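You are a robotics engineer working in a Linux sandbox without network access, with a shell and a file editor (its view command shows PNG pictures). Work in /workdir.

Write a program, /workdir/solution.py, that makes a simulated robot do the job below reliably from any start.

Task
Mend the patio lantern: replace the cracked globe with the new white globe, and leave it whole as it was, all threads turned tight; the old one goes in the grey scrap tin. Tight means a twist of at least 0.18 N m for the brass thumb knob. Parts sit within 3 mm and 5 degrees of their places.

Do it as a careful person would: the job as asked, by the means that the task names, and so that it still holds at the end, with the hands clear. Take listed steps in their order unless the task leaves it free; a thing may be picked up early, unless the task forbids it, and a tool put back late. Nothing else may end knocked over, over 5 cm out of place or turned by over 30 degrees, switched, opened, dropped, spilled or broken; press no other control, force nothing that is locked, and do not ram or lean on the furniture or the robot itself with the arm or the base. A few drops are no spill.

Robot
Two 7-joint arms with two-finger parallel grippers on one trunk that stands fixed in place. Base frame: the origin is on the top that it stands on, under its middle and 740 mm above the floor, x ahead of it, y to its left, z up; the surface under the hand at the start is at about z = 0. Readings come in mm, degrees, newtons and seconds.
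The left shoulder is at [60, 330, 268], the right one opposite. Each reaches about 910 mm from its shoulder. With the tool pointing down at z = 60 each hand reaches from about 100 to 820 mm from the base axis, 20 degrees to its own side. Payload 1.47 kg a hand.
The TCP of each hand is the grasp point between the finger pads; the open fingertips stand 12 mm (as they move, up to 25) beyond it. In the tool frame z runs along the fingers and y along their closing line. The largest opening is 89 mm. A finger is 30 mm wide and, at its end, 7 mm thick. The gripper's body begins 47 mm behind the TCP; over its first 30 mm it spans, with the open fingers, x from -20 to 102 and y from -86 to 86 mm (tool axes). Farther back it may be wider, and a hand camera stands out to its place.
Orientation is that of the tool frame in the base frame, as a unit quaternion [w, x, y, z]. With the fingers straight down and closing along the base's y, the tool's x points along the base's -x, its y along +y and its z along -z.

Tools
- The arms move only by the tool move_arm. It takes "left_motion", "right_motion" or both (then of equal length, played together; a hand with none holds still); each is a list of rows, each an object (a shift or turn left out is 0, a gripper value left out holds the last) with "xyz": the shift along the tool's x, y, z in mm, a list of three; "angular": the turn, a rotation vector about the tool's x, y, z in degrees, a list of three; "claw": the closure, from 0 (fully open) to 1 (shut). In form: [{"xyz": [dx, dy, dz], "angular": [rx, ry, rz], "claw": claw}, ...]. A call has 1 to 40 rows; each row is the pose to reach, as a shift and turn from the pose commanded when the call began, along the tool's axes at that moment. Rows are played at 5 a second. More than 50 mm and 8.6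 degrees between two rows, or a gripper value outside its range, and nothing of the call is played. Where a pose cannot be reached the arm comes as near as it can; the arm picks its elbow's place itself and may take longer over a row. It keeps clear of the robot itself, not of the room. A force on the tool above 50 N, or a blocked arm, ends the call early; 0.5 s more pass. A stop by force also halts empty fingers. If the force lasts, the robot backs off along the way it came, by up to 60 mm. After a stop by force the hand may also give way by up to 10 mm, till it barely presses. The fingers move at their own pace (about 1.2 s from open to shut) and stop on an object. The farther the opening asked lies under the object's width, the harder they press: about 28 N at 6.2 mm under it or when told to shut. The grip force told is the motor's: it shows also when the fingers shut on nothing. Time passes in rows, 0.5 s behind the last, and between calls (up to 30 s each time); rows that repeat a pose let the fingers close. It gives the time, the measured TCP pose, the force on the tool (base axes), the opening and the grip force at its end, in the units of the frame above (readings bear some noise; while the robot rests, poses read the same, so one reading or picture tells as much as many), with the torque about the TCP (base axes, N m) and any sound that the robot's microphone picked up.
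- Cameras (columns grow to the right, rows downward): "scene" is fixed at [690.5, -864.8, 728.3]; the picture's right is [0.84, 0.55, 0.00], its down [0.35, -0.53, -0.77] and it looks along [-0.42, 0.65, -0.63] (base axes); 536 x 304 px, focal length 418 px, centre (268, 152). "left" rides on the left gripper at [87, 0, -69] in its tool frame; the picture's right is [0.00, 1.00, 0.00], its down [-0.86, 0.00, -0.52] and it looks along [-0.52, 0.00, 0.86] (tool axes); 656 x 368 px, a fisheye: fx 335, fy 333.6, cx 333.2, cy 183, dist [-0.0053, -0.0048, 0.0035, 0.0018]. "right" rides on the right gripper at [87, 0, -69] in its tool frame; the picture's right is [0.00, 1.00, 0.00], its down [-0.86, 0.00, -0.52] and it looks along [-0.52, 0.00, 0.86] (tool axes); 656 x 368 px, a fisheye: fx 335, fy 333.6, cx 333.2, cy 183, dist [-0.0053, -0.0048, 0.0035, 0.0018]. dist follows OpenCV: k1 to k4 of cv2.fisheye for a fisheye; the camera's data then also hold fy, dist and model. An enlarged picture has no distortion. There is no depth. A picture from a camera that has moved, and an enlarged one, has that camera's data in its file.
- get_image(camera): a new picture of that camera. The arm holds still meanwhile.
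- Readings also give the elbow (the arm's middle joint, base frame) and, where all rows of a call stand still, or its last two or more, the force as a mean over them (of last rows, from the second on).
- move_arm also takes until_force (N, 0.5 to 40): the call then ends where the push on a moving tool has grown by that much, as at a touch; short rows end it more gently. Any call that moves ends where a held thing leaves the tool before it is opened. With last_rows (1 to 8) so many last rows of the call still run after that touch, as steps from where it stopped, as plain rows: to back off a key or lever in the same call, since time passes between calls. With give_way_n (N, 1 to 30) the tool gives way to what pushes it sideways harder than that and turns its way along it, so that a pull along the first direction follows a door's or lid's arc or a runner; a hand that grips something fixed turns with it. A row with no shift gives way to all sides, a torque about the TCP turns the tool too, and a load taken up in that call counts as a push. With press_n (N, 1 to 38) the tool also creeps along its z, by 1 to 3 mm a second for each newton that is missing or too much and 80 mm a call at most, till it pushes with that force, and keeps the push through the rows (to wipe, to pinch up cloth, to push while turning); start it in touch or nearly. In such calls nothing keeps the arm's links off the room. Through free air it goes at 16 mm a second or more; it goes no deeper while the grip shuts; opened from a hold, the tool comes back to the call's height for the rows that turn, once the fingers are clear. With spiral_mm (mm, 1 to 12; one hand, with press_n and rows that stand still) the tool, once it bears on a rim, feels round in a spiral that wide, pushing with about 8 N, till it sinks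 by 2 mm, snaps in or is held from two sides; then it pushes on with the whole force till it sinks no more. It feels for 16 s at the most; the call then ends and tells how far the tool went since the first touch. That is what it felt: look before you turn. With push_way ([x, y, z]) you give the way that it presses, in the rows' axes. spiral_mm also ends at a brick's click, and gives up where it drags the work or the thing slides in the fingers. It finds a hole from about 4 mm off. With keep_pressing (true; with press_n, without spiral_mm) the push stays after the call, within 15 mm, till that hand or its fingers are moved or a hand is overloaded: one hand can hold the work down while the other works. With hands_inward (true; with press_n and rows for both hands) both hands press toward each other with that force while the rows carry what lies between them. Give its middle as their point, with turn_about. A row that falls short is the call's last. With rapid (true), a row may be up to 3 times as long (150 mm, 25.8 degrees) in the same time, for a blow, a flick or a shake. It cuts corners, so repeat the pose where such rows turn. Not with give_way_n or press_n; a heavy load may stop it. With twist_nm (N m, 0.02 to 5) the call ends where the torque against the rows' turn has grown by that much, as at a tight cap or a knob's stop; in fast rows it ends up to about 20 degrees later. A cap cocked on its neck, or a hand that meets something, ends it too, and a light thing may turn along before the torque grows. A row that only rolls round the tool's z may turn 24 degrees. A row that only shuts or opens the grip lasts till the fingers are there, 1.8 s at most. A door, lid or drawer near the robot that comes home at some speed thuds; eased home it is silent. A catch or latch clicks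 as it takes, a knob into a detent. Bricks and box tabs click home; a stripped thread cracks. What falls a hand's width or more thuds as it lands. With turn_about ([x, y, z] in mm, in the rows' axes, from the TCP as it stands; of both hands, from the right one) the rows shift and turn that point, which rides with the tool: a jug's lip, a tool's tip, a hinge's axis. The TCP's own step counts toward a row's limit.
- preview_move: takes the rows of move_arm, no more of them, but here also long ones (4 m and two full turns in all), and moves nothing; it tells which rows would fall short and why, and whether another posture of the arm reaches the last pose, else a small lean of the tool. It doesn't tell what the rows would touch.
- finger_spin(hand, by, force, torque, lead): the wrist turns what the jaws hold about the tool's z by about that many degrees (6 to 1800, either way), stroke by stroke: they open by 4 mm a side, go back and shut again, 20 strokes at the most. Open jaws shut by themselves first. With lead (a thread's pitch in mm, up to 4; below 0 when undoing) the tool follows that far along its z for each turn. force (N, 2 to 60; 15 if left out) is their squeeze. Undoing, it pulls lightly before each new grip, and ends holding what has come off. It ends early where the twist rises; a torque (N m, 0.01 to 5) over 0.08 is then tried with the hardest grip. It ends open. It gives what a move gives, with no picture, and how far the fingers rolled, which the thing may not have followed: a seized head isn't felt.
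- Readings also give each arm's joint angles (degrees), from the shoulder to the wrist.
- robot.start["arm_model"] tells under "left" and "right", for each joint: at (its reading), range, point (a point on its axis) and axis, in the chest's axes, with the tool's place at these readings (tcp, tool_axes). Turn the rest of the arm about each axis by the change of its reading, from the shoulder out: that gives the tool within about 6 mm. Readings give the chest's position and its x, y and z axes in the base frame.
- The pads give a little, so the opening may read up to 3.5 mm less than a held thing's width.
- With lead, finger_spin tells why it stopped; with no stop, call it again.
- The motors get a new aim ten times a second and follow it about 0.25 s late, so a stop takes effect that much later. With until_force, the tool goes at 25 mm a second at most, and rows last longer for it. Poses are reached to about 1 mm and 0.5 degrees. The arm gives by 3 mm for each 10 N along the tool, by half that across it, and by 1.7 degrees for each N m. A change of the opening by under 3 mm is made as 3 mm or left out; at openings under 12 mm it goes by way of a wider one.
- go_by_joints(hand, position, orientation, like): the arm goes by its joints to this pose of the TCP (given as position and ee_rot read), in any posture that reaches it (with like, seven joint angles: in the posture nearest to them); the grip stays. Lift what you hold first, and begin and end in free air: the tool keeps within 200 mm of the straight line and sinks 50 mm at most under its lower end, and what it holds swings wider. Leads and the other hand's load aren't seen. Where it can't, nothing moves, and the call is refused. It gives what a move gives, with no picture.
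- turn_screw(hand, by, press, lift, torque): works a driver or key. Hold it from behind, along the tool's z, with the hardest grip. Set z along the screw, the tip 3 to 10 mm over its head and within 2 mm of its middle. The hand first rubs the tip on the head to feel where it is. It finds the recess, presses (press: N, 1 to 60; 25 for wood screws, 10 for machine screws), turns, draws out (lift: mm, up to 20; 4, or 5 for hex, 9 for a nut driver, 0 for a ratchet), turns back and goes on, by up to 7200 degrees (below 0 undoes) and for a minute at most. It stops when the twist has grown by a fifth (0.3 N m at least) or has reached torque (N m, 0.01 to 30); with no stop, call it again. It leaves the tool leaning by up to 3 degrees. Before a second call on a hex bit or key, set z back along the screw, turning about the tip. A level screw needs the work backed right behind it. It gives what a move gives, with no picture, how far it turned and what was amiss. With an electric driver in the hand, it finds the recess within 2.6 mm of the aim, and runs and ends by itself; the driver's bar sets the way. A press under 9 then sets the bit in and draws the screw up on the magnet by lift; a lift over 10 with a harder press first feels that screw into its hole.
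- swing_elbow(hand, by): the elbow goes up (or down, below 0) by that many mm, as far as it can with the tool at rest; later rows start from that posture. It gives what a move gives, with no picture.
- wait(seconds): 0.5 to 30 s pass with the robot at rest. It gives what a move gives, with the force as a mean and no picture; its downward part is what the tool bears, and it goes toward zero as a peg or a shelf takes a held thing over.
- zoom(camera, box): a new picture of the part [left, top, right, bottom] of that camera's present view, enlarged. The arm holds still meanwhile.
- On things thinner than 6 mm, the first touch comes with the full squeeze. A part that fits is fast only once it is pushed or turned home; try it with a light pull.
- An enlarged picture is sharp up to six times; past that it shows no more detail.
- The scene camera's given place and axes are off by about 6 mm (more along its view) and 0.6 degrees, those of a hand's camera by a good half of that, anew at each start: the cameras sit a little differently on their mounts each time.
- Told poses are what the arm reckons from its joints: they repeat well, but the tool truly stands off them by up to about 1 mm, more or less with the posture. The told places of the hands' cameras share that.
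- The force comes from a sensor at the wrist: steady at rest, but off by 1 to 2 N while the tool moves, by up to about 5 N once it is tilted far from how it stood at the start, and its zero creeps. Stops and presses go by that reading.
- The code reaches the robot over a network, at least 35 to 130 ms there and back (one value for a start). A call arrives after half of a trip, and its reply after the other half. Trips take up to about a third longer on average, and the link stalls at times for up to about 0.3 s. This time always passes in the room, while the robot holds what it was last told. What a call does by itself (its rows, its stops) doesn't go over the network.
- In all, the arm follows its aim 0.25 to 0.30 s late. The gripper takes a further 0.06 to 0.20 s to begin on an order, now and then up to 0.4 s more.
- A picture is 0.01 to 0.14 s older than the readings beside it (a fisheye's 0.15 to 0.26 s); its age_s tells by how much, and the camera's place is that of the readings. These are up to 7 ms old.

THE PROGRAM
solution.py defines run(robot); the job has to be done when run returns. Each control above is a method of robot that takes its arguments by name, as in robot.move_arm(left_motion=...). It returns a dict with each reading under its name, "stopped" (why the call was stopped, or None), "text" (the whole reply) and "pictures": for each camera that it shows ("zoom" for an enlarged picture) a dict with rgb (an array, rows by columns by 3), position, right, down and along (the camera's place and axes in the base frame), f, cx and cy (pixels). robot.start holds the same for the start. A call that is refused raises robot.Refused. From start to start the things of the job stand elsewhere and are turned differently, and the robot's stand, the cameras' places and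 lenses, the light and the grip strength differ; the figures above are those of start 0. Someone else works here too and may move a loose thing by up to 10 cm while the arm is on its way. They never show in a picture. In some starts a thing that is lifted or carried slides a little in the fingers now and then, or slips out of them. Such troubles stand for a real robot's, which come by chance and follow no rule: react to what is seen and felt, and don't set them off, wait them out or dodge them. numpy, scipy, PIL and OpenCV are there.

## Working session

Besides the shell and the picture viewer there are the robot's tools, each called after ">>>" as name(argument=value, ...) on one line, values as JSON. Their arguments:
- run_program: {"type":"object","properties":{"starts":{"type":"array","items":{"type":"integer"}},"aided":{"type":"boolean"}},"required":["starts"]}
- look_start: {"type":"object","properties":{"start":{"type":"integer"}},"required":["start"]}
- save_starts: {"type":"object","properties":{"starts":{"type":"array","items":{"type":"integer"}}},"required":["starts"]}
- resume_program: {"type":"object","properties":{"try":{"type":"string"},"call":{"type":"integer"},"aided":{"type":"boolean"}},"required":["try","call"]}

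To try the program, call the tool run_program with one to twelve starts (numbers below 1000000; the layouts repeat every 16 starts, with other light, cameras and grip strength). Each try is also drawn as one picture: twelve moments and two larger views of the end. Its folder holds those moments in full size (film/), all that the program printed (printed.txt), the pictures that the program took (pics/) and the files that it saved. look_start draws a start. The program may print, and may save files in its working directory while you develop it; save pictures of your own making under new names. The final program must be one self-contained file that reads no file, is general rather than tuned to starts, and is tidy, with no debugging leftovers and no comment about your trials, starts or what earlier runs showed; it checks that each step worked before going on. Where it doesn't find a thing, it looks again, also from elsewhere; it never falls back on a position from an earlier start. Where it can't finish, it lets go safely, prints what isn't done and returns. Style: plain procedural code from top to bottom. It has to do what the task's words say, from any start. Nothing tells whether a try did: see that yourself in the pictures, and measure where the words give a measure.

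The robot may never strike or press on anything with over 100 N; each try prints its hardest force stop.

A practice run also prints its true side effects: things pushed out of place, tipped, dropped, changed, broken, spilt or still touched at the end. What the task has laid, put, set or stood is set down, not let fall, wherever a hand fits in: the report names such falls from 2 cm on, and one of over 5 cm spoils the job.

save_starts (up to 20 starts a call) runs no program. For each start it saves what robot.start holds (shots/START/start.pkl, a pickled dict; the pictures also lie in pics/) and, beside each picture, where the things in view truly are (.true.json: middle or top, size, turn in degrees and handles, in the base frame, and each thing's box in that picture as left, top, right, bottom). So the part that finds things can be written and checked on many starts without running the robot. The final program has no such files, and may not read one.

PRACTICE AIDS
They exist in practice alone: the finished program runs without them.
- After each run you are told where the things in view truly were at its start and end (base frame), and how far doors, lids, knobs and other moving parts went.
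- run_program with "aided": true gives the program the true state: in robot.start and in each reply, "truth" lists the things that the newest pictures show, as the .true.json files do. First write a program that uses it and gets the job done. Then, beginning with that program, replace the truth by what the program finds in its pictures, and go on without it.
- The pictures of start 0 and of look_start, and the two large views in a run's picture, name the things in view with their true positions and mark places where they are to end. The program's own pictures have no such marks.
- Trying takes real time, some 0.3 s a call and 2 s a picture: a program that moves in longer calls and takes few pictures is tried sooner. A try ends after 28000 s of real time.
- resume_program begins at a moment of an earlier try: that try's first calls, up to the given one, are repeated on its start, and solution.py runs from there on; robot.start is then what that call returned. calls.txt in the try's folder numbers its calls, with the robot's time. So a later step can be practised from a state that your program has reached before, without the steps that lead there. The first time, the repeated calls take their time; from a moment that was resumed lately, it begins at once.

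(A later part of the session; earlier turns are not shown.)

```bash
cd /workdir; cat src/a_head.py src/b_shapes.py src/c_geom.py
```

```text
"""Mend the patio lantern: unscrew the knob, lay hood and guard aside, put the cracked
globe in the scrap tin, stack the white globe, guard and hood again and tighten the knob.

Lengths are in mm, angles in degrees, forces in N, all in the robot's base frame.
"""
from contextlib import suppress
from functools import lru_cache
from types import SimpleNamespace

import cv2
import numpy as np
from scipy.ndimage import minimum_filter
from scipy.spatial import ConvexHull
from scipy.spatial.transform import Rotation

# ---------------------------------------------------------------- the things

# Half sections (radius, height over the part's foot) of the turned parts, as closed outlines.
SECTIONS = {
    "base": [[(0, 0), (46, 0), (48, 2.5), (48, 28.4), (35.8, 43.8), (18.4, 44), (18.4, 47), (15, 51), (8, 51),
              (8, 120.2), (7.3, 121.2), (4, 121.2), (4, 146.7), (3, 148), (0, 148)]],
    "globe": [[(19.1, 0), (22.3, 0), (22.3, 70), (19.1, 70)]],
    "guard": [[(23.1, 0), (28, 0), (28, 4.2), (23.1, 4.2)],
              [(25, 58.6), (29, 58.6), (29, 75), (18.4, 75), (18.4, 72), (25, 72)]],
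    "hood": [[(4.6, 0), (44, 0), (44, 1.5), (16, 7.9), (16, 19.8), (15, 21), (4.6, 21)]],
    "knob": [[(0, 9), (4.3, 9), (4.3, 0), (13.4, 0), (13.5, 12.1), (13.4, 15.7), (7, 18.2), (0, 19)]],
}
SMOOTH = {"knob": [(7, 18.2)]}    # corners of a section that show no edge
CLEAR_EDGE = 0.1                  # change of log brightness per pixel at a clear edge
TIN = (70.0, 55.0, 30.0)          # half length, half width and height
TIN_FLOOR = 4.0
POST_TOP = 148.0
ON_POST = 25.0                    # a part whose foot is this near the post is on the lantern

# For each part: its shape and the height of its foot on the lantern.
PARTS = {"base": ("base", 0.0), "old globe": ("globe", 44.0), "new globe": ("globe", 44.0),
         "guard": ("guard", 44.0), "hood": ("hood", 121.0), "knob": ("knob", 141.6)}
STACK = ("new globe", "guard", "hood")
# For each shape: the width and height of the grip, how far beyond the TCP it lies, and the tool's usable tilts.
GRIPS = {"globe": (44.0, 60.0, 16.0, (0, 10, 20, 30, 40, 50)), "guard": (58.0, 67.0, 15.0, (0, 10, 20)),
         "hood": (32.0, 16.0, 19.0, (0,)), "knob": (27.0, 12.0, 16.5, (0,))}
BRIM_GRIP = (88.0, 20.0, 6.0)    # the same for a hood that lies upside down
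SWING = (-35.0, 55.0)            # a quarter turn of the tool's tilt that keeps camera and wrist off the table
# For each shape: the height of its foot just before it meets its seat or the post.
ENTRY = {"globe": 58.0, "guard": 120.0, "hood": 154.0, "knob": 154.0}
# For each shape: the leans at which it can rest on the table, and those worth trying when it is propped on something.
RESTS = {"globe": (0, 90), "guard": (0, 90, 180), "hood": (0, 180), "knob": (0, 87, 180)}
PROPS = {"globe": (25, 60), "guard": (25, 60), "hood": (15, 35, 60, 150), "knob": (25,)}
# For each shape: heights of its foot and leans at which it can get caught on the lantern.
PERCHES = {"globe": ((47, 4), (47, 8), (47, 12), (51, 0)),
           "guard": ((47, 4), (47, 8), (47, 12), (51, 0), (114, 0), (110, 12), *((106, a) for a in range(25, 70, 10))),
           "hood": (*((z, 0) for z in range(125, 150, 4)), (146, 12), (144, 25), (144, 35), (144, 45)),
           "knob": ((145, 0), (148, 0))}
PITCH = 1.25
THREAD = 6.0    # mm that the knob rises before it comes off

# ---------------------------------------------------------------- geometry

UP = np.array([0.0, 0.0, 1.0])


def turn(vector):
    """Rotation matrix of a rotation vector in degrees."""
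    return Rotation.from_rotvec(np.asarray(vector, float), degrees=True).as_matrix()


def from_quat(q):
    return Rotation.from_quat([q[1], q[2], q[3], q[0]]).as_matrix()


def to_quat(rot):
    x, y, z, w = Rotation.from_matrix(rot).as_quat()
    return [float(w), float(x), float(y), float(z)]


def unit(v):
    return v / (np.linalg.norm(v, axis=-1, keepdims=True) + 1e-12)


def apart(a, b):
    """The distance between points, seen from above."""
    return np.linalg.norm(a[..., :2] - b[..., :2], axis=-1)


def wrap(angle):
    return (angle + 180.0) % 360.0 - 180.0


def heading(v):
    return np.degrees(np.arctan2(v[..., 1], v[..., 0]))


def level(angle):
    """Horizontal unit vector(s) with that heading."""
    a = np.radians(angle)
    return np.stack([np.cos(a), np.sin(a), 0.0 * a], -1)


def frame_of(axis):
    """A rotation matrix whose z column is the given axis."""
    x = unit(np.cross([0.0, 1.0, 0.0] if abs(axis[1]) < 0.8 else [1.0, 0.0, 0.0], axis))
    return np.column_stack([x, np.cross(axis, x), axis])


def lean_of(axis):
    return np.degrees(np.arccos(np.clip(axis[2], -1.0, 1.0)))


def leaning(way, lean):
    """The rotation that tips what stands upright toward a heading."""
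    return turn([0, 0, way]) @ turn([0, lean, 0])


def tip_reach(opening):
    """How far the fingertips stand beyond the TCP."""
    return float(np.interp(opening, [0, 13, 27, 45, 58, 71, 89], [24.1, 24.9, 24.8, 23.3, 21.4, 18.2, 12]))


def tip_drop(rot, opening):
    """How far under the TCP the lowest corner of the fingertips lies."""
    return 15 * abs(rot[..., 2, 0]) + (opening / 2 + 7) * abs(rot[..., 2, 1]) - tip_reach(opening) * rot[..., 2, 2]


def tool_down(yaw, tilt=0.0):
    """Tool(s) pointing down with the camera toward the heading yaw; tilt swings the fingers that way."""
    yaw, tilt = np.broadcast_arrays(yaw, tilt)
    out, cos, sin = level(yaw), np.cos(np.radians(tilt))[..., None], np.sin(np.radians(tilt))[..., None]
    return np.stack([out * cos + UP * sin, np.cross(-UP, out), out * sin - UP * cos], -1)


def yaw_of(rot):
    return heading(np.cross(UP, rot[..., 1]))


def tilt_of(rot):
    return np.degrees(np.arctan2(rot[..., 2, 0], -rot[..., 2, 2]))
```

```bash
cd /workdir; cat src/j_handle.py
```

```text
# ---------------------------------------------------------------- locating parts from close by

SEEN = 0.62    # the least score of an outline that is really there


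def sound_rows(job, arm, poses, opening):
    """How many of the poses the arm can follow before its own choice of posture gets it into trouble."""
    joints = [reading(job, arm, "joint angles")[None]]
    for tcp, rot in poses:
        joints.append(follow(arm, joints[-1], tcp[None], rot[None], 4)[0])
    joints = np.vstack(joints[1:])
    drift, natural = drift_of(arm, joints)
    cost, least = (posture_cost(job, arm, j, opening, [arm.holds], load_balls(arm)) for j in (joints, natural))
    return int(np.append((drift > 140) | (drift > 25) & (cost > least + 1), True).argmax())


def travel(job, arm, tcp, rot, opening=None):
    """Go to a pose through free air, and keep the elbow up."""
    width = opening or float(reading(job, arm, "opening"))
    poses = route(job, arm, tcp, rot, width) + [(tcp, rot)]
    while poses:
        count = sound_rows(job, arm, poses, width)
        if count < min(3, len(poses)):
            straighten(job, arm)
            count = max(sound_rows(job, arm, poses, width), 3)
        play(job, arm, poses[:count], opening)
        check_held(job, arm)
        if np.linalg.norm(reading(job, arm, "position") - poses[:count][-1][0]) > 15:
            raise Mishap("the arm was stopped on its way")
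        poses = poses[count:]
    if drift_of(arm, reading(job, arm, "joint angles")[None])[0][0] > 70:
        straighten(job, arm)
        check_held(job, arm)


def rest(job, arm):
    pose = lookout_pose(arm, *LOOKOUTS[-1])
    if np.linalg.norm(arm.aim - pose[0]) > 30:
        travel(job, arm, *pose)


def take_turn(job, arm):
    """Make room for an arm."""
    if job.active is not arm:
        rest(job, job.active)
    job.active = arm


def held_body(job, arm):
    shape, foot, axis = arm.grip
    tcp, rot = pose_of(job, arm)
    return shape, tcp + rot @ foot, rot @ axis


def check_held(job, arm):
    if arm.holds and reading(job, arm, "opening") < arm.width - 5:
        name, job.parts[arm.holds], arm.holds = arm.holds, held_body(job, arm), None
        raise Mishap("the %s slipped out" % name, name)


def group_of(job, name):
    """The parts that stand together with this one, from the bottom up."""
    together = parts_on_lantern(job)
    return together if name in together else [name]


def bystanders(job, names):
    """The bodies of all other parts that are not in a hand."""
    return [body for name, body in job.parts.items() if name not in [*names, *(arm.holds for arm in job.arms)]]


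def top_of(job, name):
    """The height of all that stands with a part."""
    return max(foot[2] + max(axis[2], 0) * bulk(shape)[1] + np.hypot(*axis[:2]) * bulk(shape)[0]
               for shape, foot, axis in (job.parts[other] for other in group_of(job, name)))


def height_over(job, name, rot, opening):
    """The height of the TCP at which the fingertips clear all that stands with a part."""
    return top_of(job, name) + 12 + tip_drop(rot, opening)


def measure(job, view, names, radius, cover=()):
    """Note where parts that stand together are, within a radius of their noted place. Tells whether they show."""
    bodies = [job.parts[name] for name in names]
    others = [*cover, *bystanders(job, names)]
    shift, score = search([view], bodies, radius, 1.5, others)
    if score < SEEN:
        return False
    bodies, _, _ = fit_bodies([view], shifted(bodies, shift), [(2.0, 0.1, 0.05)] * len(bodies), others)
    for name, (shape, foot, _) in zip(names, bodies):
        job.parts[name] = shape, np.append(foot[:2], job.parts[name][1][2]), job.parts[name][2]
    return True


def fit_held_part(view, body, others):
    """Where a held part truly is. Unless it has clearly slid, its height tells how far off it is."""
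    shape, foot, axis = body
    (steady,), (share,), _ = fit_bodies([view], [body], [(1.0, 0.2, 0.3)], others)
    starts = [body]
    if share < 0.8:
        sunk = [(shape, foot - UP * drop, axis) for drop in range(-8, 23, 2)]
        starts += [start for _, start in best_guesses([view], sunk, 6, 1.0, others)[:3]]
    slid_share, slid = best_free_fit([view], starts, others)
    ray, moved = slid[1] - view.at, slid[1] - foot
    aside = moved - ray * moved[2] / ray[2]
    if slid_share > max(share - 0.03, 0.5) and abs(moved[2]) > (2.7 if shape == "knob" else 1.3):
        return slid
    if slid_share > share + 0.1:
        return slid if np.linalg.norm(aside) > 2.5 else (shape, foot + aside, axis)
    return steady


def measure_grip(job, arm, view, others=()):
    """Note how the held part sits in the fingers."""
    check_held(job, arm)
    shape, foot, axis = fit_held_part(view, held_body(job, arm), others)
    arm.grip = shape, (foot - view.tcp) @ view.rot, axis @ view.rot


def grip_pose(name, foot, rot):
    _, height, depth, _ = GRIPS[PARTS[name][0]]
    return foot + UP * height - depth * rot[:, 2]


def locate(job, arm, name, radius):
    """Take a close look at a part and all that stands with it."""
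    names = group_of(job, name)
    if not measure(job, look_closely(job, arm, [job.parts[other] for other in names], radius), names, radius):
        raise Mishap("the %s is not where it was" % names[0], names[0], name)


def hover_over(job, arm, name, rot, opening):
    """Bring the open hand over a part, its fingertips above all that stands there, and locate the part."""
    for _ in range(3):
        foot = job.parts[name][1]
        travel(job, arm, np.append(grip_pose(name, foot, rot)[:2], height_over(job, name, rot, opening)), rot, opening)
        locate(job, arm, name, 16)
        if np.linalg.norm(job.parts[name][1] - foot) < 8:
            return


def fit_mount(views, bodies):
    """From upright views of the whole lantern at several yaws: its bodies, and the change of the camera's mounting."""
    sights = [([search([view], shifted(bodies, UP * rise), 26, 2.0) for view in views], rise)
              for rise in range(-15, 16, 3)]
    found, rise = max(sights, key=lambda sight: sum(score for _, score in sight[0]))
    if min(score for _, score in found) < SEEN:
        raise Mishap("the lantern is not where it was", "base")
    # The lantern seems shifted by its own offset, and against that of the camera, which turns with the hand.
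    terms = np.vstack([np.hstack([np.eye(2), -view.rot[:2, :2]]) for view in views])
    seems = np.concatenate([shift[:2] for shift, _ in found])
    x, y, *offset = np.linalg.solve(terms.T @ terms + np.diag([0, 0, 0.02, 0.02]), terms.T @ seems)
    rough = np.array([*offset, rise, 0, 0, 0])
    for view in views:
        remount(view, rough)
    bodies, share, fine = fit_bodies(views, shifted(bodies, [x, y, 0]), [(5, 0.1, 0.05)] * len(bodies), (), (3, 0.3))
    if share[-2:].min() < 0.5:
        raise Mishap("the lantern's outline does not fit its pictures")
    return bodies, rough + fine


def calibrate(job):
    """Find the lantern exactly, and with it how the worker's camera truly sits."""
    arm, names, foot = job.worker, parts_on_lantern(job), job.parts["base"][1]
    bodies = [(PARTS[name][0], foot + UP * PARTS[name][1], UP) for name in names]
    low, high, _ = free_swing(job, arm)
    wrists = np.linspace(max(low, -110), min(high, 110), 3)
    over = foot + UP * 192 - level(azimuth_of(arm, foot)) * max(reach_to(arm, foot) - 675, 0)
    travel(job, arm, over + UP * 4, tool_down(azimuth_of(arm, foot) + wrists[0]), 89.0)
    views = []
    for wrist in wrists:
        roll(job, arm, wrist_of(arm) - wrist)
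        settle(job, arm, over, tool_down(azimuth_of(arm, foot) + wrist), tries=1)
        views.append(look_closely(job, arm, bodies, 20))
    bodies, change = fit_mount(views, bodies)
    arm.mount = arm.mount + change
    for name, (shape, found, _) in zip(names, bodies):
        job.parts[name] = shape, np.append(found[:2], PARTS[name][1]), UP


# ---------------------------------------------------------------- picking up and putting down


def grasp(job, arm, name, width=None):
    """Shut the fingers on a part and note how it sits."""
    set_fingers(job, arm, 0)
    shape, foot, axis = job.parts[name]
    arm.width = width or GRIPS[shape][0]
    if abs(reading(job, arm, "opening") - arm.width) > 4:
        raise Mishap("the fingers missed the " + name, name)
    tcp, rot = pose_of(job, arm)
    arm.holds, arm.grip = name, (shape, (foot - tcp) @ rot * [1, 0, 1], unit(axis @ rot * [1, 0, 1]))


def release(job, arm):
    """Let go of what the hand holds and rise clear of it."""
    name, opening = arm.holds, min(arm.width + 24, 89)
    job.parts[name], arm.holds = held_body(job, arm), None
    set_fingers(job, arm, opening)
    move(job, arm, np.append(arm.aim[:2], height_over(job, name, arm.aim_rot, opening)), stay=1)


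def lift(job, arm):
    """Raise the held part clear of the table or the post; one that sticks is let back."""
    name, start, height = arm.holds, arm.aim, held_body(job, arm)[1][2]
    clear = move(job, arm, start + UP * (POST_TOP + 10 - height if height > 30 else 25), mm=5, until_force=6)
    check_held(job, arm)
    if not clear:
        lower(job, arm, height)
        release(job, arm)
        raise Mishap("the %s did not come free" % name, name)


def pick(job, arm, name, rot):
    opening = min(GRIPS[PARTS[name][0]][0] + 26, 89)
    hover_over(job, arm, name, rot, opening)
    tcp = grip_pose(name, job.parts[name][1], rot)
    if not move(job, arm, tcp + UP * 12, rot, mm=5, until_force=5):
        raise Mishap("the fingers met something over the " + name, name)
    settle(job, arm, tcp, rot, tries=2)
    grasp(job, arm, name)
    lift(job, arm)


def carrying_pose(arm, foot, rot):
    """The pose, near rot, that has the held part upright with its foot there."""
    _, grip_foot, grip_axis = arm.grip
    rot = turn(np.degrees(np.cross(rot @ grip_axis, UP))) @ rot
    return foot - rot @ grip_foot, rot


def lower(job, arm, height):
    """Lower the held part till it touches, at most a little under a height. Gives the height of its foot."""
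    down = arm.aim + UP * (height - held_body(job, arm)[1][2])
    if arm.aim[2] - down[2] < 12 or move(job, arm, down + UP * 6, mm=3, until_force=3):
        move(job, arm, down - UP * 4, mm=1.2, until_force=3)
    check_held(job, arm)
    return held_body(job, arm)[1][2]


def placing_pose(arm, spot, rot):
    """The pose near rot in which the held part, upright if it nearly is, or a fingertip touches down at a spot."""
    shape, grip_foot, grip_axis = arm.grip
    if lean_of(rot @ grip_axis) < 30:
        rot = carrying_pose(arm, spot, rot)[1]
    tcp = resting_body(shape, spot, rot @ grip_axis)[1] - rot @ grip_foot
    return np.append(tcp[:2], max(tcp[2], spot[2] + tip_drop(rot, arm.width))), rot


def set_down(job, arm, spot, rot):
    """Set the held part down on the table or in the tin. Tells whether it stands upright."""
    name = arm.holds
    tcp, rot = placing_pose(arm, spot, rot)
    if np.linalg.norm(tcp + UP * 35 - arm.aim) > 25:
        travel(job, arm, tcp + UP * 35, rot)
    measure_grip(job, arm, look_closely(job, arm, [held_body(job, arm)], 10))
    tcp, rot = placing_pose(arm, spot, rot)
    settle(job, arm, tcp + UP * 25, rot, tries=1)
    height = (tcp + rot @ arm.grip[1])[2]
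    if lower(job, arm, height) > height + 6:
        raise Mishap("the %s met something on its way down" % name)
    release(job, arm)
    shape, foot, axis = job.parts[name]
    if lean_of(axis) < 30:
        job.parts[name] = shape, np.append(foot[:2], spot[2]), UP
        locate(job, arm, name, 8)
    return lean_of(axis) < 30


def resting_tilt(shape, slant):
    """The tool's tilt that stands a part held at this slant or else lays it down. The hood tips onto its foot."""
    stands = abs(slant - np.mean(SWING)) < 55
    return np.where(stands, slant, slant - np.sign(slant) * (70 if shape == "hood" else 90)), stands


def put_down(job, arm):
    """Set the held part on the handiest free spot, with room to take it up again. Tells whether it stands upright."""
    tilt, stands = resting_tilt(arm.grip[0], slant_of(arm))
    tilts = [tilt] if stands or arm.holds == "hood" else [tilt, SWING[int(slant_of(arm) < 0)]]
    spots = np.array(free_spots(job, arm.holds, arm.aim, job.parts["base"][1]))
    yaws = azimuth_of(arm, spots)[:, None] + WRISTS
    rots = tool_down(yaws, np.array(tilts)[:, None, None, None])
    ahead, _, height = placing_pose(arm, np.zeros(3), tool_down(0.0, tilt))[0]
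    tcps = spots[:, None] + level(yaws) * ahead + UP * (height + np.array([0, 50])[:, None, None, None])
    tcps = np.broadcast_to(tcps, (len(tilts), *tcps.shape))
    cost = pose_cost(job, arm, tcps, rots, min(arm.width + 30, 89), [arm.holds]).sum((0, 1))
    cost += (WRISTS / 150) ** 2 + abs(WRISTS - wrist_of(arm)) / 150 + apart(spots, arm.aim)[:, None] / 120
    spot, wrist = np.unravel_index(cost.argmin(), cost.shape)
    return set_down(job, arm, spots[spot], rots[0, 0, spot, wrist])


def line_up(job, arm, rot, height, radius):
    """Look at the held part and the lantern together, and bring the part over its seat at that height."""
    names = group_of(job, "base")
    view = look_closely(job, arm, [held_body(job, arm), *(job.parts[name] for name in names)], 6)
    measure_grip(job, arm, view, [job.parts[name] for name in names])
    if not measure(job, view, names, radius, [held_body(job, arm)]):
        raise Mishap("the lantern is not where it was", "base")
    if arm.holds == "knob" and np.linalg.norm(arm.grip[1] - [0, 0, sum(GRIPS["knob"][1:3])]) > 2.5:
        raise Mishap("the knob has slid in the fingers", "knob")
    seat = job.parts["new globe" if arm.holds == "guard" else "base"][1]
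    settle(job, arm, *carrying_pose(arm, np.append(seat[:2], height), rot))


def stack(job, arm, rot):
    """Lower the held part onto its seat on the lantern, without letting go."""
    name, (shape, seat) = arm.holds, PARTS[arm.holds]
    seat = POST_TOP - 0.4 if name == "knob" else seat
    travel(job, arm, *carrying_pose(arm, job.parts["base"][1] + UP * (POST_TOP + 12), rot))
    line_up(job, arm, rot, ENTRY[shape], 16)
    for tried in range(5):
        if tried or ENTRY[shape] < POST_TOP:
            line_up(job, arm, rot, ENTRY[shape], 6)
        if tried > 1:
            settle(job, arm, arm.aim + 1.3 * level(120.0 * tried))
        if lower(job, arm, seat) < seat + 2.5:
            return
        move(job, arm, arm.aim + UP * (ENTRY[shape] + 4 - held_body(job, arm)[1][2]), mm=6)
    raise Mishap("the %s does not go onto its seat" % name, name)
```

```bash
cd /workdir; cat src/g_motion.py src/f_kin.py
```

```text
# ---------------------------------------------------------------- moving and looking
# A pose is (tcp, rot). arm.aim and arm.aim_rot follow the pose that the arm was last told.

GIVE = np.array([0.15, 0.15, 0.3])    # mm that the upright tool yields for each newton


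class Mishap(Exception):
    """A step went wrong and can be tried again. Its arguments: what happened, then the things that are in doubt."""


class NoWay(Mishap):
    """The arm cannot get to a pose."""


class Failure(Exception):
    """The job cannot go on."""


def call(job, name, **arguments):
    try:
        reply = getattr(job.robot, name)(**arguments)
    except job.robot.Refused as refusal:
        raise Mishap("%s was refused: %s" % (name, refusal))
    job.now.update(reply)
    return reply


def reading(job, arm, name):
    return np.array(job.now[arm.hand + "_" + name], float)


def pose_of(job, arm):
    return reading(job, arm, "position"), from_quat(job.now[arm.hand + "_ee_rot"])


def claw_for(opening):
    return float(np.interp(opening, [0, 12.9, 26.9, 44.6, 58, 70.8, 88.8], [1, 0.85, 0.7, 0.5, 0.35, 0.2, 0]))


def line(start, end, mm, degrees=8.0):
    """Poses on the straight way from start (left out) to end."""
    swing = Rotation.from_matrix(start[1].T @ end[1]).as_rotvec(degrees=True)
    count = int(np.ceil(max(np.linalg.norm(end[0] - start[0]) / mm, np.linalg.norm(swing) / degrees, 1)))
    return [(start[0] + (end[0] - start[0]) * f, start[1] @ turn(swing * f)) for f in np.arange(1, count + 1) / count]


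def rows_for(arm, poses, opening=None):
    claw = {} if opening is None else {"claw": claw_for(opening)}
    return [{"xyz": ((tcp - arm.aim) @ arm.aim_rot).tolist(), **claw,
             "angular": Rotation.from_matrix(arm.aim_rot.T @ rot).as_rotvec(degrees=True).tolist()}
            for tcp, rot in poses]


def play(job, arm, poses, opening=None, **options):
    """Move through the poses. Tells whether the last one was reached without a stop."""
    for first in range(0, len(poses), 40):
        chunk = poses[first:first + 40]
        reply = call(job, "move_arm", **{arm.hand + "_motion": rows_for(arm, chunk, opening)}, **options)
        arm.aim, arm.aim_rot = chunk[-1]
        balked = "out of reach" in reply["text"] or "blocked" in (reply["stopped"] or "")
        if balked or reply["stopped"]:
            arm.aim, arm.aim_rot = pose_of(job, arm)
            if balked and np.linalg.norm(arm.aim - poses[-1][0]) > 5:
                arm.balks += [(arm.aim, arm.aim_rot), poses[-1]]
            return False
    return True


def move(job, arm, tcp, rot=None, mm=35.0, stay=0, opening=None, **options):
    """Move straight to a pose and stay there for some rows."""
    end = np.array(tcp, float), arm.aim_rot if rot is None else rot
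    return play(job, arm, line((arm.aim, arm.aim_rot), end, mm) + [end] * stay, opening, **options)


def settle(job, arm, tcp, rot=None, tries=3):
    """Come down onto a pose in free air, and again while the readings show a miss."""
    rot = arm.aim_rot if rot is None else rot
    for _ in range(tries):
        play(job, arm, line((arm.aim, arm.aim_rot), (tcp + 4 * UP, rot), 35.0) + [(tcp, rot)] * 2)
        now, now_rot = pose_of(job, arm)
        lean = Rotation.from_matrix(now_rot @ arm.aim_rot.T).as_rotvec(degrees=True)
        arm.aim, arm.aim_rot = arm.aim + 0.75 * (now - arm.aim), turn(0.75 * lean) @ arm.aim_rot
        if np.linalg.norm((now - tcp) * [1, 1, 0.5]) < 0.5:
            break
    arm.zero, arm.zero_twist = reading(job, arm, "wrist_force"), reading(job, arm, "wrist_torque")[2]


def felt(job, arm):
    """The force on the tool, less what it read when it last settled in free air."""
    return reading(job, arm, "wrist_force") - arm.zero


def set_fingers(job, arm, opening):
    call(job, "move_arm", **{arm.hand + "_motion": [{"claw": claw_for(opening)}]})


def go_by_joints(job, arm, tcp, rot, joints=None):
    """Go to a pose in a given posture, or else in the natural one."""
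    joints = natural_joints(arm, tcp[None], rot[None])[0][0] if joints is None else joints
    call(job, "go_by_joints", hand=arm.hand, position=tcp.tolist(), orientation=to_quat(rot), like=joints.tolist())
    arm.aim, arm.aim_rot = pose_of(job, arm)


def straighten(job, arm):
    """Swing the elbow toward its natural place as far as it will go, in steps so short that the tool hardly moves."""
    tcp, rot, before = arm.aim, arm.aim_rot, np.inf
    while True:
        joints = reading(job, arm, "joint angles")[None]
        if is_flipped(joints[0]):
            raise Mishap("the arm is in an awkward posture")
        (drift,), natural = drift_of(arm, joints)
        if not 25 < drift < before - 3:
            return
        step, before = (natural - joints) * min(25.0 / abs(natural - joints).max(), 1.0), drift
        try:
            go_by_joints(job, arm, tcp, rot, follow(arm, joints + step, tcp[None], rot[None])[0][0])
        except Mishap:
            return


def view_from(job, picture, arm=None):
    """A picture with its camera's data, ready for measuring."""
    view = SimpleNamespace(
        at=np.array(picture["position"], float), dist=picture.get("dist"),
        axes=unit(np.array([picture[k] for k in ("right", "down", "along")])).T,
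        focal=np.array([picture["f"], picture.get("fy", picture["f"])]),
        centre=np.array([picture["cx"], picture["cy"]]), rgb=picture["rgb"], hand=arm and arm.hand,
        tone=cv2.GaussianBlur(np.log(picture["rgb"].astype(np.float32) + 20), (0, 0), 1.0))
    if arm:
        view.tcp, view.rot = pose_of(job, arm)
        view.opening = float(reading(job, arm, "opening"))
        remount(view, arm.mount)
    return view


def look(job, arm):
    """A wide view from a hand's camera."""
    return view_from(job, call(job, "get_image", camera=arm.hand)["pictures"][arm.hand], arm)


def look_closely(job, arm, bodies, margin):
    """An enlarged view of the bodies with a margin round them."""
    rims = [foot + np.array(ring(bulk(shape)[0] + margin, 0, bulk(shape)[1])) @ frame_of(axis).T
            for shape, foot, axis in bodies]
    rows, cols = job.robot.start["pictures"][arm.hand]["rgb"].shape[:2]
    pixels = np.clip(project(view_from_mount(job, arm), np.vstack(rims)), 0, [cols, rows])
    half = np.clip(np.ptp(pixels, axis=0).max() / 2, 30, rows / 2 - 1)
    middle = np.clip((pixels.min(0) + pixels.max(0)) / 2, half, [cols - half, rows - half])
    box = np.concatenate([middle - half, middle + half]).tolist()
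    return view_from(job, call(job, "zoom", camera=arm.hand, box=box)["pictures"]["zoom"], arm)


def view_from_mount(job, arm):
    """Where the hand's camera now is, without a picture."""
    start = job.robot.start
    view = view_from(job, start["pictures"][arm.hand])
    tcp, rot = pose_of(job, arm)
    change = rot @ from_quat(start[arm.hand + "_ee_rot"]).T
    view.at, view.axes = tcp + change @ (view.at - start[arm.hand + "_position"]), change @ view.axes
    return view


def unfold(job):
    """Raise both hands apart, turning their cameras outward."""
    ways = {}
    for arm in job.arms:
        tcp, rot = arm.aim + [0, 0, max(420 - arm.aim[2], 10)], arm.aim_rot
        end = np.array([480.0, 230.0 * arm.side, 460.0])
        unwind = arm.side * reading(job, arm, "joint angles")[6]
        ways[arm.hand] = [(arm.aim + (tcp - arm.aim) * f, rot) for f in np.linspace(0.2, 1, 5)]
        ways[arm.hand] += [(tcp + (end - tcp) * f, rot @ turn([0, 0, unwind * f])) for f in np.linspace(0.05, 1, 20)]
    call(job, "move_arm", **{arm.hand + "_motion": rows_for(arm, ways[arm.hand]) for arm in job.arms})
    for arm in job.arms:
        arm.aim, arm.aim_rot = pose_of(job, arm)


def roll(job, arm, degrees, step=23.0, **options):
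    """Turn the tool about its own axis; positive screws in."""
    count = int(np.ceil(abs(degrees) / step))
    poses = [(arm.aim, arm.aim_rot @ turn([0, 0, degrees * (k + 1) / count])) for k in range(count)]
    return play(job, arm, poses, **options)


def wrist_of(arm):
    """How far the camera is turned from the arm's own direction; it falls as the hand screws in."""
    return wrap(yaw_of(arm.aim_rot) - azimuth_of(arm, arm.aim))

# ---------------------------------------------------------------- the arms' kinematics
# All of these take many postures at once: joints has the shape (n, 7).


def forward(arm, joints):
    """Points on the joint axes, the axes, and the TCP with its rotation."""
    rot, shift = np.tile(np.eye(3), (len(joints), 1, 1)), np.zeros((len(joints), 3))
    points, axes = [], []
    for point, axis, angle in zip(arm.points, arm.axes, np.radians(joints - arm.at).T[..., None, None]):
        points.append(rot @ point + shift)
        axes.append(rot @ axis)
        cross = np.cross(np.eye(3), axis)
        rot = rot @ (np.eye(3) + np.sin(angle) * cross + (1 - np.cos(angle)) * (cross @ cross))
        shift = points[-1] - rot @ point
    return np.stack(points, 1), np.stack(axes, 1), rot @ arm.model_tcp + shift, rot @ arm.model_rot


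def follow(arm, joints, tcp, rot, rounds=3):
    """Joints that reach the poses with the least motion, as the arm moves them, and the miss in mm."""
    lever = 250.0
    for k in range(rounds + 1):
        points, axes, now, now_rot = forward(arm, joints)
        miss = np.hstack([tcp - now, lever * Rotation.from_matrix(rot @ now_rot.transpose(0, 2, 1)).as_rotvec()])
        if k == rounds:
            return joints, np.linalg.norm(miss, axis=1)
        columns = np.concatenate([np.cross(axes, now[:, None] - points), lever * axes], 2)
        damped = columns.transpose(0, 2, 1) @ columns + 100.0 * np.eye(6)
        step = np.degrees(columns @ np.linalg.solve(damped, miss[..., None]))[..., 0]
        step /= np.maximum(abs(step).max(1, keepdims=True) / 25.0, 1.0)
        joints = np.clip(joints + step, *arm.limits.T)


def make_arm(hand, start):
    model = start["arm_model"][hand]
    chest, tilt = np.array(start["chest position"]), np.array(start["chest axes"])
    return SimpleNamespace(
        hand=hand, side=1.0 if hand == "left" else -1.0, at=np.array(model["at"]), limits=np.array(model["range"]),
        points=np.array(model["point"]) @ tilt + chest, axes=unit(np.array(model["axis"]) @ tilt),
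        model_tcp=np.array(model["tcp"]) @ tilt + chest,
        model_rot=Rotation.from_matrix((np.array(model["tool_axes"]) @ tilt).T).as_matrix(),
        aim=np.array(start[hand + "_position"], float), aim_rot=from_quat(start[hand + "_ee_rot"]),
        mount=np.zeros(6), zero=np.zeros(3), zero_twist=0.0, holds=None, grip=None, width=0.0, balks=[])


def link_balls(arm, joints):
    """Centres (n, m, 3) and radii (m) of balls that cover the arm: six for the upper arm, then elbow to wrist."""
    points, axes, _, _ = forward(arm, joints)
    shoulder, upper, elbow, wrist, flange = (points[:, k] for k in (1, 2, 3, 5, 6))
    knee = wrist - axes[:, 4] * ((wrist - elbow) * axes[:, 4]).sum(1, keepdims=True)
    inward = -arm.side * axes[:, 1]
    centres = [shoulder + f * (upper - shoulder) + mm * inward
               for f, mm in ((0, 0), (0, 62), (0.28, 55), (0.45, 10), (0.7, 0), (1, 0))]
    centres += [elbow, elbow + 55 * arm.side * axes[:, 3]]
    centres += [knee + f * (wrist - knee) for f in (0.2, 0.4, 0.6, 0.8, 1.0)] + [(wrist + flange) / 2, flange]
    return np.stack(centres, 1), np.array([65, 58, 60, 65, 60, 70, 90, 70, 75, 55, 60, 70, 70, 65, 55.0])


def natural_joints(arm, tcp, rot):
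    """The elbow-up postures for poses, and by how many mm they miss."""
    azimuth = heading(tcp - arm.points[1])
    seed = np.tile([0.0, 0.0, 0.0, 80.0, 0.0, 80.0, 0.0], (len(tcp), 1))
    seed[:, 0], seed[:, 6] = -arm.side * azimuth, arm.side * wrap(yaw_of(rot) - azimuth)
    return follow(arm, seed, tcp, rot, 12)


def drift_of(arm, joints):
    """How far, in mm, the arm in these postures is from its natural ones; and those."""
    natural, _ = natural_joints(arm, *forward(arm, joints)[2:])
    return np.linalg.norm(link_balls(arm, joints)[0] - link_balls(arm, natural)[0], axis=-1).max(1), natural


def is_flipped(joints):
    """Whether the elbow or the wrist has gone through its straight position."""
    return joints[3] < 12 or joints[5] < -10 or abs(joints[4]) > 130


def hand_balls(opening):
    """Balls (x, y, z, radius in the tool frame) that cover gripper and camera; fingers first."""
    y, tip = opening / 2, tip_reach(opening)
    balls = [(x, s * (y + 4), tip - 8, 8) for x in (-8, 8) for s in (-1, 1)]
    balls += [(0, s * (y + 6), tip - 32, 16) for s in (-1, 1)] + [(0, s * (y + 20), tip - 62, 22) for s in (-1, 1)]
    balls += [(0, s * 28, -95, 42) for s in (-1, 1)] + [(0, 0, -135, 50), (87, 0, -72, 24), (68, 0, -105, 30)]
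    return np.array(balls, float)
```

```bash
cd /workdir; cat src/h_plan.py src/i_survey.py
```

```text
# ---------------------------------------------------------------- keeping clear

MARGIN = 25.0
WRISTS = np.arange(-135.0, 136.0, 15.0)    # turns of the camera away from the arm's own direction
FAIR = 4.0                                 # a pose that costs less needs no second thought
BLOCKED = 18.0                             # and one that costs more is not tried


def bulk(shape):
    """Radius and height of the cylinder round a shape."""
    return np.vstack(SECTIONS[shape]).max(0)


def middle_of(body):
    shape, foot, axis = body
    return foot + axis * bulk(shape)[1] / 2


def reversed_body(body):
    shape, foot, axis = body
    return shape, foot + axis * bulk(shape)[1], -axis


def resting_body(shape, place, axis):
    """The body with this axis that has its middle over a place and its lowest point as high as that."""
    radii, heights = np.vstack(SECTIONS[shape]).T
    lowest = (heights * axis[2] - radii * np.hypot(*axis[:2])).min()
    return shape, place - axis * [1, 1, 0] * heights.max() / 2 - UP * lowest, axis


def outside(*excess):
    """Signed distance to a block, from how far points lie beyond its faces."""
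    excess = np.stack(excess, -1)
    return np.linalg.norm(np.maximum(excess, 0), axis=-1) + np.minimum(excess.max(-1), 0)


def cylinder_gap(points, foot, axis, radius, height):
    z = (points - foot) @ axis
    r = np.sqrt(np.maximum(((points - foot) ** 2).sum(-1) - z * z, 0.0))
    return outside(r - radius, abs(z - height / 2) - height / 2)


def ball_gap(points, centres, radii):
    return (np.linalg.norm(points[..., None, :] - centres, axis=-1) - radii).min(-1)


def thing_gap(job, points, skip=()):
    """Distance from points to the nearest thing on the table, or to the robot's feet and mast."""
    gaps = [cylinder_gap(points, foot, axis, *bulk(shape))
            for name, (shape, foot, axis) in job.parts.items() if name not in skip]
    gaps += [cylinder_gap(points, arm.points[1] * [1, 1, 0], UP, 62, 230) for arm in job.arms]
    gaps.append(cylinder_gap(points, np.zeros(3), UP, 62, 130))
    gaps.append(cylinder_gap(points, np.array([-15.0, 0, 100]), unit(np.array([-135.0, 0, 650])), 32, 700))
    if job.tin and "tin" not in skip:
        _, foot, way = job.tin
        local = (points - foot + 10 * UP) @ turn([0, 0, heading(way)])
        gaps.append(outside(*np.moveaxis(abs(local) - TIN, -1, 0)))
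    if job.leaflet:
        foot, yaw = job.leaflet
        x, y, z = np.moveaxis((points - foot) @ turn([0, 0, yaw]), -1, 0)
        front, back, top = 0.5 * z - 0.866 * (y + 96), y + 0.147 * z - 96, z - 265
        gaps.append(outside(abs(x) - 210, np.maximum.reduce([front, back, top])) - 8)
    return np.min(gaps, axis=0)


def beyond(hull, points):
    """How far points lie outside a convex hull on the table."""
    return (points[..., :2] @ hull.equations[:, :2].T + hull.equations[:, 2]).max(-1)


def load_balls(arm):
    """Points round both ends of the held part, in the tool frame, with radius 0."""
    if not arm.holds:
        return np.zeros((0, 4))
    shape, foot, axis = arm.grip
    radius, height = bulk(shape)
    points = foot + np.array(ring(radius, 0, height))[::2] @ frame_of(axis).T
    return np.column_stack([points, np.zeros(len(points))])


def posture_cost(job, arm, joints, opening, skip, load):
    """For postures: how near each comes to anything, to a joint's end, or to a straight elbow or wrist. 0 is best."""
    _, _, tcp, rot = forward(arm, joints)
    links, link_radii = link_balls(arm, joints)
    local = np.vstack([load, hand_balls(opening)])
    hand = tcp[:, None] + local[:, :3] @ rot.transpose(0, 2, 1)
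    centres, radii = np.hstack([hand, links[:, 6:]]), np.append(local[:, 3], link_radii[6:])

    other = next(a for a in job.arms if a is not arm)
    other_links, other_radii = link_balls(other, reading(job, other, "joint angles")[None])
    other_hand = hand_balls(89.0)
    other_centres = np.vstack([other_links[0], other.aim + other_hand[:, :3] @ other.aim_rot.T])
    to_other = ball_gap(centres, other_centres, np.append(other_radii, other_hand[:, 3]))
    # The load and the fingers may come lower than the rest.
    to_table = centres[..., 2] + np.repeat([5, 40, 0], [len(load), 8, len(radii) - len(load) - 8])
    gap = np.min([thing_gap(job, centres, skip), to_other, to_table, -beyond(job.room, centres)], axis=0)
    own = ball_gap(hand, links[:, None, :7], link_radii[:7]) - local[:, 3]
    gap = np.minimum((gap - radii).min(1), own.min(1))

    slack = np.minimum(joints - arm.limits[:, 0], arm.limits[:, 1] - joints).min(1)
    excess = [(MARGIN - gap) / 10, (10 - slack) / 5,
              (65 - joints[:, 3]) / 20, (abs(joints[:, 4]) - 90) / 10, (15 - joints[:, 5]) / 5]
    return (np.maximum(excess, 0) ** 2).sum(0)


def pose_cost(job, arm, tcp, rot, opening, skip=(), load=np.zeros((0, 4))):
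    """The cost of an array of poses in their natural postures. Those near one at which the arm has balked cost more."""
    shape = tcp.shape[:-1]
    joints, miss = natural_joints(arm, tcp.reshape(-1, 3), np.broadcast_to(rot, shape + (3, 3)).reshape(-1, 3, 3))
    swung = np.maximum(abs(joints[:, 2]) - 30, 0) / 15
    cost = (posture_cost(job, arm, joints, opening, skip, load) + (miss / 2) ** 2 + swung ** 2).reshape(shape)
    for place, way in arm.balks:
        cost += 3 * np.exp(-(np.linalg.norm(tcp - place, axis=-1) / 60) ** 2 - 8 * (3 - (rot * way).sum((-1, -2))))
    return cost


def azimuth_of(arm, point):
    return heading(point - arm.points[1])


def reach_to(arm, point):
    return apart(point, arm.points[1])


def cheapest_way(cost, start, end):
    """The cheapest chain of neighbouring cells from start to end."""
    total = np.full(cost.shape, np.inf)
    total[start] = 0.0
    for _ in range(2 * sum(cost.shape)):
        total = np.minimum(total, minimum_filter(total, 3, mode="nearest") + cost)
    way = [end]
    while way[-1] != start:
        corner = np.maximum(np.array(way[-1]) - 1, 0)
        around = total[tuple(slice(low, cell + 2) for low, cell in zip(corner, way[-1]))]
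        way.append(tuple(corner + np.unravel_index(around.argmin(), around.shape)))
    return tuple(np.array(way[::-1]).T)


def route_through(job, arm, corners, tcp, rot, opening):
    """The cost and poses of the best way through corners (azimuth, radius, wrist, tilt); it may rise, sink and bend."""
    steps = [corners[0]]
    for a, b in zip(corners, corners[1:]):
        length = np.hypot(np.radians(b[0] - a[0]) * max(a[1], b[1]), b[1] - a[1])
        steps += [*np.linspace(a, b, int(max(length / 30, *abs(b - a)[2:] / 12)) + 3)[1:]]
    azimuth, radius, wrist, tilt = np.array(steps).T[..., None, None]
    bends = np.arange(-3, 4)[:, None] * min(4.0 * len(steps), 50.0)
    bulge = np.sin(np.linspace(0, np.pi, len(steps)))[:, None, None]
    load = load_balls(arm)
    clearance = TIN[2] + 10 if arm.holds == "old globe" else 22
    floor = min(arm.aim[2], tcp[2], (clearance - load[:, :3] @ rot[2]).max() if arm.holds else np.inf)
    heights = np.unique([*np.arange(floor, 520, 25.0), arm.aim[2], tcp[2]])
    places = arm.points[1] * [1, 1, 0] + level(azimuth) * (radius + bends * bulge)[..., None] + UP * heights[:, None]
    rots = tool_down(azimuth + wrist, tilt)
    cost = pose_cost(job, arm, places, rots, opening, [arm.holds], load) + 0.02 + 0.0004 * abs(bends)
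    cost += 0.0008 * heights if arm.holds else 0.01 * np.maximum(115 - heights, 0)
    first, last = np.searchsorted(heights, [arm.aim[2], tcp[2]])
    way = cheapest_way(cost, (0, 3, first), (len(steps) - 1, 3, last))

    points = np.vstack([arm.aim, places[way], tcp])
    points = (points[:-2] + 4 * points[1:-1] + points[2:]) / 6
    poses = [(arm.aim, arm.aim_rot), *zip(points[1:-1], rots[way[0][1:-1], 0, 0]), (tcp, rot)]
    return float(cost[way].sum()), [pose for a, b in zip(poses, poses[1:]) for pose in line(a, b, 45.0)]


def route(job, arm, tcp, rot, opening):
    """Poses that lead round the shoulder to a pose, clear of things: low with a load, else above all loose parts."""
    first, last = (np.array([azimuth_of(arm, p), reach_to(arm, p), wrap(yaw_of(r) - azimuth_of(arm, p)), tilt_of(r)])
                   for p, r in ((arm.aim, arm.aim_rot), (tcp, rot)))
    plans = [[first, last]]
    if max(first[3], last[3]) > 10:    # with the tool upright on the way
        plans.append([first, first * [1, 1, 1, 0], last * [1, 1, 1, 0], last])
    if arm.holds and abs(first[2] - last[2]) > 30:    # turning at the lower end
        low, high = (first, last) if arm.aim[2] < tcp[2] else (last, first)
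        plans.append([first, np.append(low[:2], high[2:]), last])
    _, poses = min((route_through(job, arm, corners, tcp, rot, opening) for corners in plans), key=lambda way: way[0])
    tcps, rots = map(np.array, zip((arm.aim, arm.aim_rot), *poses))
    cost = pose_cost(job, arm, tcps, rots, opening, [arm.holds], load_balls(arm))
    if cost.max() > max(BLOCKED, cost[0] + FAIR):
        raise NoWay("there is no clear way for the arm")
    return poses


def parts_on_lantern(job):
    return [name for name, (_, foot, _) in job.parts.items()
            if apart(foot, job.parts["base"][1]) < ON_POST and all(arm.holds != name for arm in job.arms)]


def slant_of(arm):
    """The tool's tilt at which the held part is upright."""
    return np.degrees(np.arctan2(arm.grip[2][0], -arm.grip[2][2]))


def stances(job, arm, name, foot):
    """For each tilt that the part allows: the cost and best rotation to hold it standing at foot and to lift it."""
    width, height, depth, tilts = GRIPS[PARTS[name][0]]
    skip, rise = [name, "tin"] if foot[2] > 2 else [name], 60.0
    if foot[2] > 30:
        skip, rise = parts_on_lantern(job) + [name], POST_TOP + 12 - foot[2]
    if arm.holds:
        tilts = [slant_of(arm)]
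    tilts = np.array(tilts, float)[:, None]
    rots = tool_down(azimuth_of(arm, foot) + WRISTS, tilts)
    tcps = foot + UP * (height + np.array([0, rise])[:, None, None, None]) - depth * rots[..., 2]
    cost = pose_cost(job, arm, tcps, rots, min(width + 30, 89), skip).sum(0) + (WRISTS / 150) ** 2 + (tilts / 40) ** 2
    return cost.min(1), rots[np.arange(len(rots)), cost.argmin(1)]


def best_grip(job, arms, name, *feet):
    """The cheapest way for one of the arms to hold a part at all these places: cost, arm and rotations."""
    choices = []
    for arm in arms:
        costs, rots = zip(*(stances(job, arm, name, foot) for foot in feet))
        k = np.sum(costs, axis=0).argmin()
        choices.append((float(np.sum(costs, axis=0)[k]), arm, [r[k] for r in rots]))
    return min(choices, key=lambda choice: choice[0])


def free_swing(job, arm):
    """The widest range of WRISTS through which the hand can turn the knob, and the cost there."""
    foot = job.parts["base"][1]
    tcps = foot + UP * np.array([168.0, 185.0])[:, None, None] + np.zeros((len(WRISTS), 3))
    cost = pose_cost(job, arm, tcps, tool_down(azimuth_of(arm, foot) + WRISTS), 45.0, parts_on_lantern(job)).max(0)
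    low = high = (cost + (WRISTS / 150) ** 2).argmin()
    free = np.append(cost < cost[low] + 1.0, False)
    while free[low - 1]:
        low -= 1
    while free[high + 1]:
        high += 1
    return WRISTS[low], WRISTS[high], float(cost[low:high + 1].min())


def free_spots(job, name, *near):
    """Places on the table where a part can stand well apart from the rest, the handiest first."""
    spots = np.dstack([GRID, np.zeros(GRID.shape[:2])])[::4, ::4][job.table[::4, ::4]]
    gap = thing_gap(job, spots + UP * 20, [name]) - bulk(PARTS[name][0])[0]
    way = sum(apart(spots, point) for point in near) / len(near)
    reach = reach_to(job.worker, spots)
    order = np.argsort(way + 6 * np.maximum(60 - gap, 0) + 20 * np.maximum(abs(reach - 450) - 175, 0))
    chosen = []
    for spot in spots[order][gap[order] > 30]:
        if len(chosen) < 20 and all(np.linalg.norm(spot - other) > 50 for other in chosen):
            chosen.append(spot)
    if not chosen:
        raise Failure("there is no free spot for the " + name)
    return chosen

# ---------------------------------------------------------------- the survey

# Poses (x, y toward the arm's side, z, yaw toward that side, tilt) from which a hand surveys; it rests in the last.
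LOOKOUTS = [(350, 200, 500, -10, 0), (600, 200, 500, -10, 31), (330, 340, 680, 0, 35)]
MORE_LOOKOUTS = [(480, 260, 620, 35, 15), (330, 160, 560, -60, 0), LOOKOUTS[-1]]


def lookout_pose(arm, x, y, z, yaw, tilt):
    return np.array([x, y * arm.side, z], float), tool_down(yaw * arm.side, tilt)


def place_things(job, views):
    """Find the things in wide views and note them in job. Gives the names of those that are missing."""
    maps = carve(views)
    allowed = np.any([reach_to(arm, GRID) < 950 for arm in job.arms], axis=0)
    allowed &= (GRID[..., 0] > -50) & (abs(GRID[..., 1]) < 700) & (apart(GRID, np.zeros(2)) >= 60)
    for arm in job.arms:
        allowed &= reach_to(arm, GRID) >= 80
    found = {}
    for name, radius in (("leaflet", 90), ("lantern", 65), ("tin", 70), ("new globe", 0)):
        found[name] = match(maps, name, allowed)
        if found[name]:
            allowed &= apart(GRID, found[name][0]) >= radius
    missing = [name for name in ("lantern", "tin", "new globe") if not found[name]]
    if missing:
        return missing

    job.parts = {name: (shape, found["lantern"][0] + UP * z, UP) for name, (shape, z) in PARTS.items()}
    job.parts["new globe"] = "globe", found["new globe"][0], UP
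    job.tin = "tin", found["tin"][0], level(found["tin"][1])
    job.leaflet = found["leaflet"] and found["leaflet"][:2]

    # The table spans at least what stands on it, and the room at least the robot and the wood in view.
    standing = [arm.points[1] + [0, s * 50, 0] for arm in job.arms for s in (-1, 1)]
    standing += [found[name][0] + 50 * level(angle) for name in found if found[name] for angle in range(0, 360, 45)]
    bare = (maps["free"][0] > 0.5).astype(np.uint8)
    inside = beyond(ConvexHull(np.array(standing)[:, :2]), GRID) < -45
    job.table = inside & (cv2.blur(bare.astype(float), (15, 15)) > 0.95)
    wood = GRID[cv2.erode(bare, np.ones((3, 3))) > 0]
    job.room = ConvexHull(np.vstack([wood, [(x, y) for x in (-200, 300) for y in (-480, 480)]]))
    return []


def survey(job):
    unfold(job)
    views = []
    for lookouts in (LOOKOUTS, MORE_LOOKOUTS):
        for arm in job.arms:
            if lookouts is LOOKOUTS:
                with suppress(Mishap):
                    go_by_joints(job, arm, *lookout_pose(arm, *lookouts[0]))
            for lookout in lookouts:
                move(job, arm, *lookout_pose(arm, *lookout), stay=1)
                views.append(look(job, arm))
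        missing = place_things(job, views)
        if not missing:
            return
    raise Failure("could not find the " + " and the ".join(missing))


def choose_worker(job):
    """The arm that is better placed for the work at the lantern."""
    def cost(arm):
        low, high, least = free_swing(job, arm)
        return least + (270 - (high - low)) / 60 + abs(reach_to(arm, job.parts["base"][1]) - 400) / 200
    return min(job.arms, key=cost)
```

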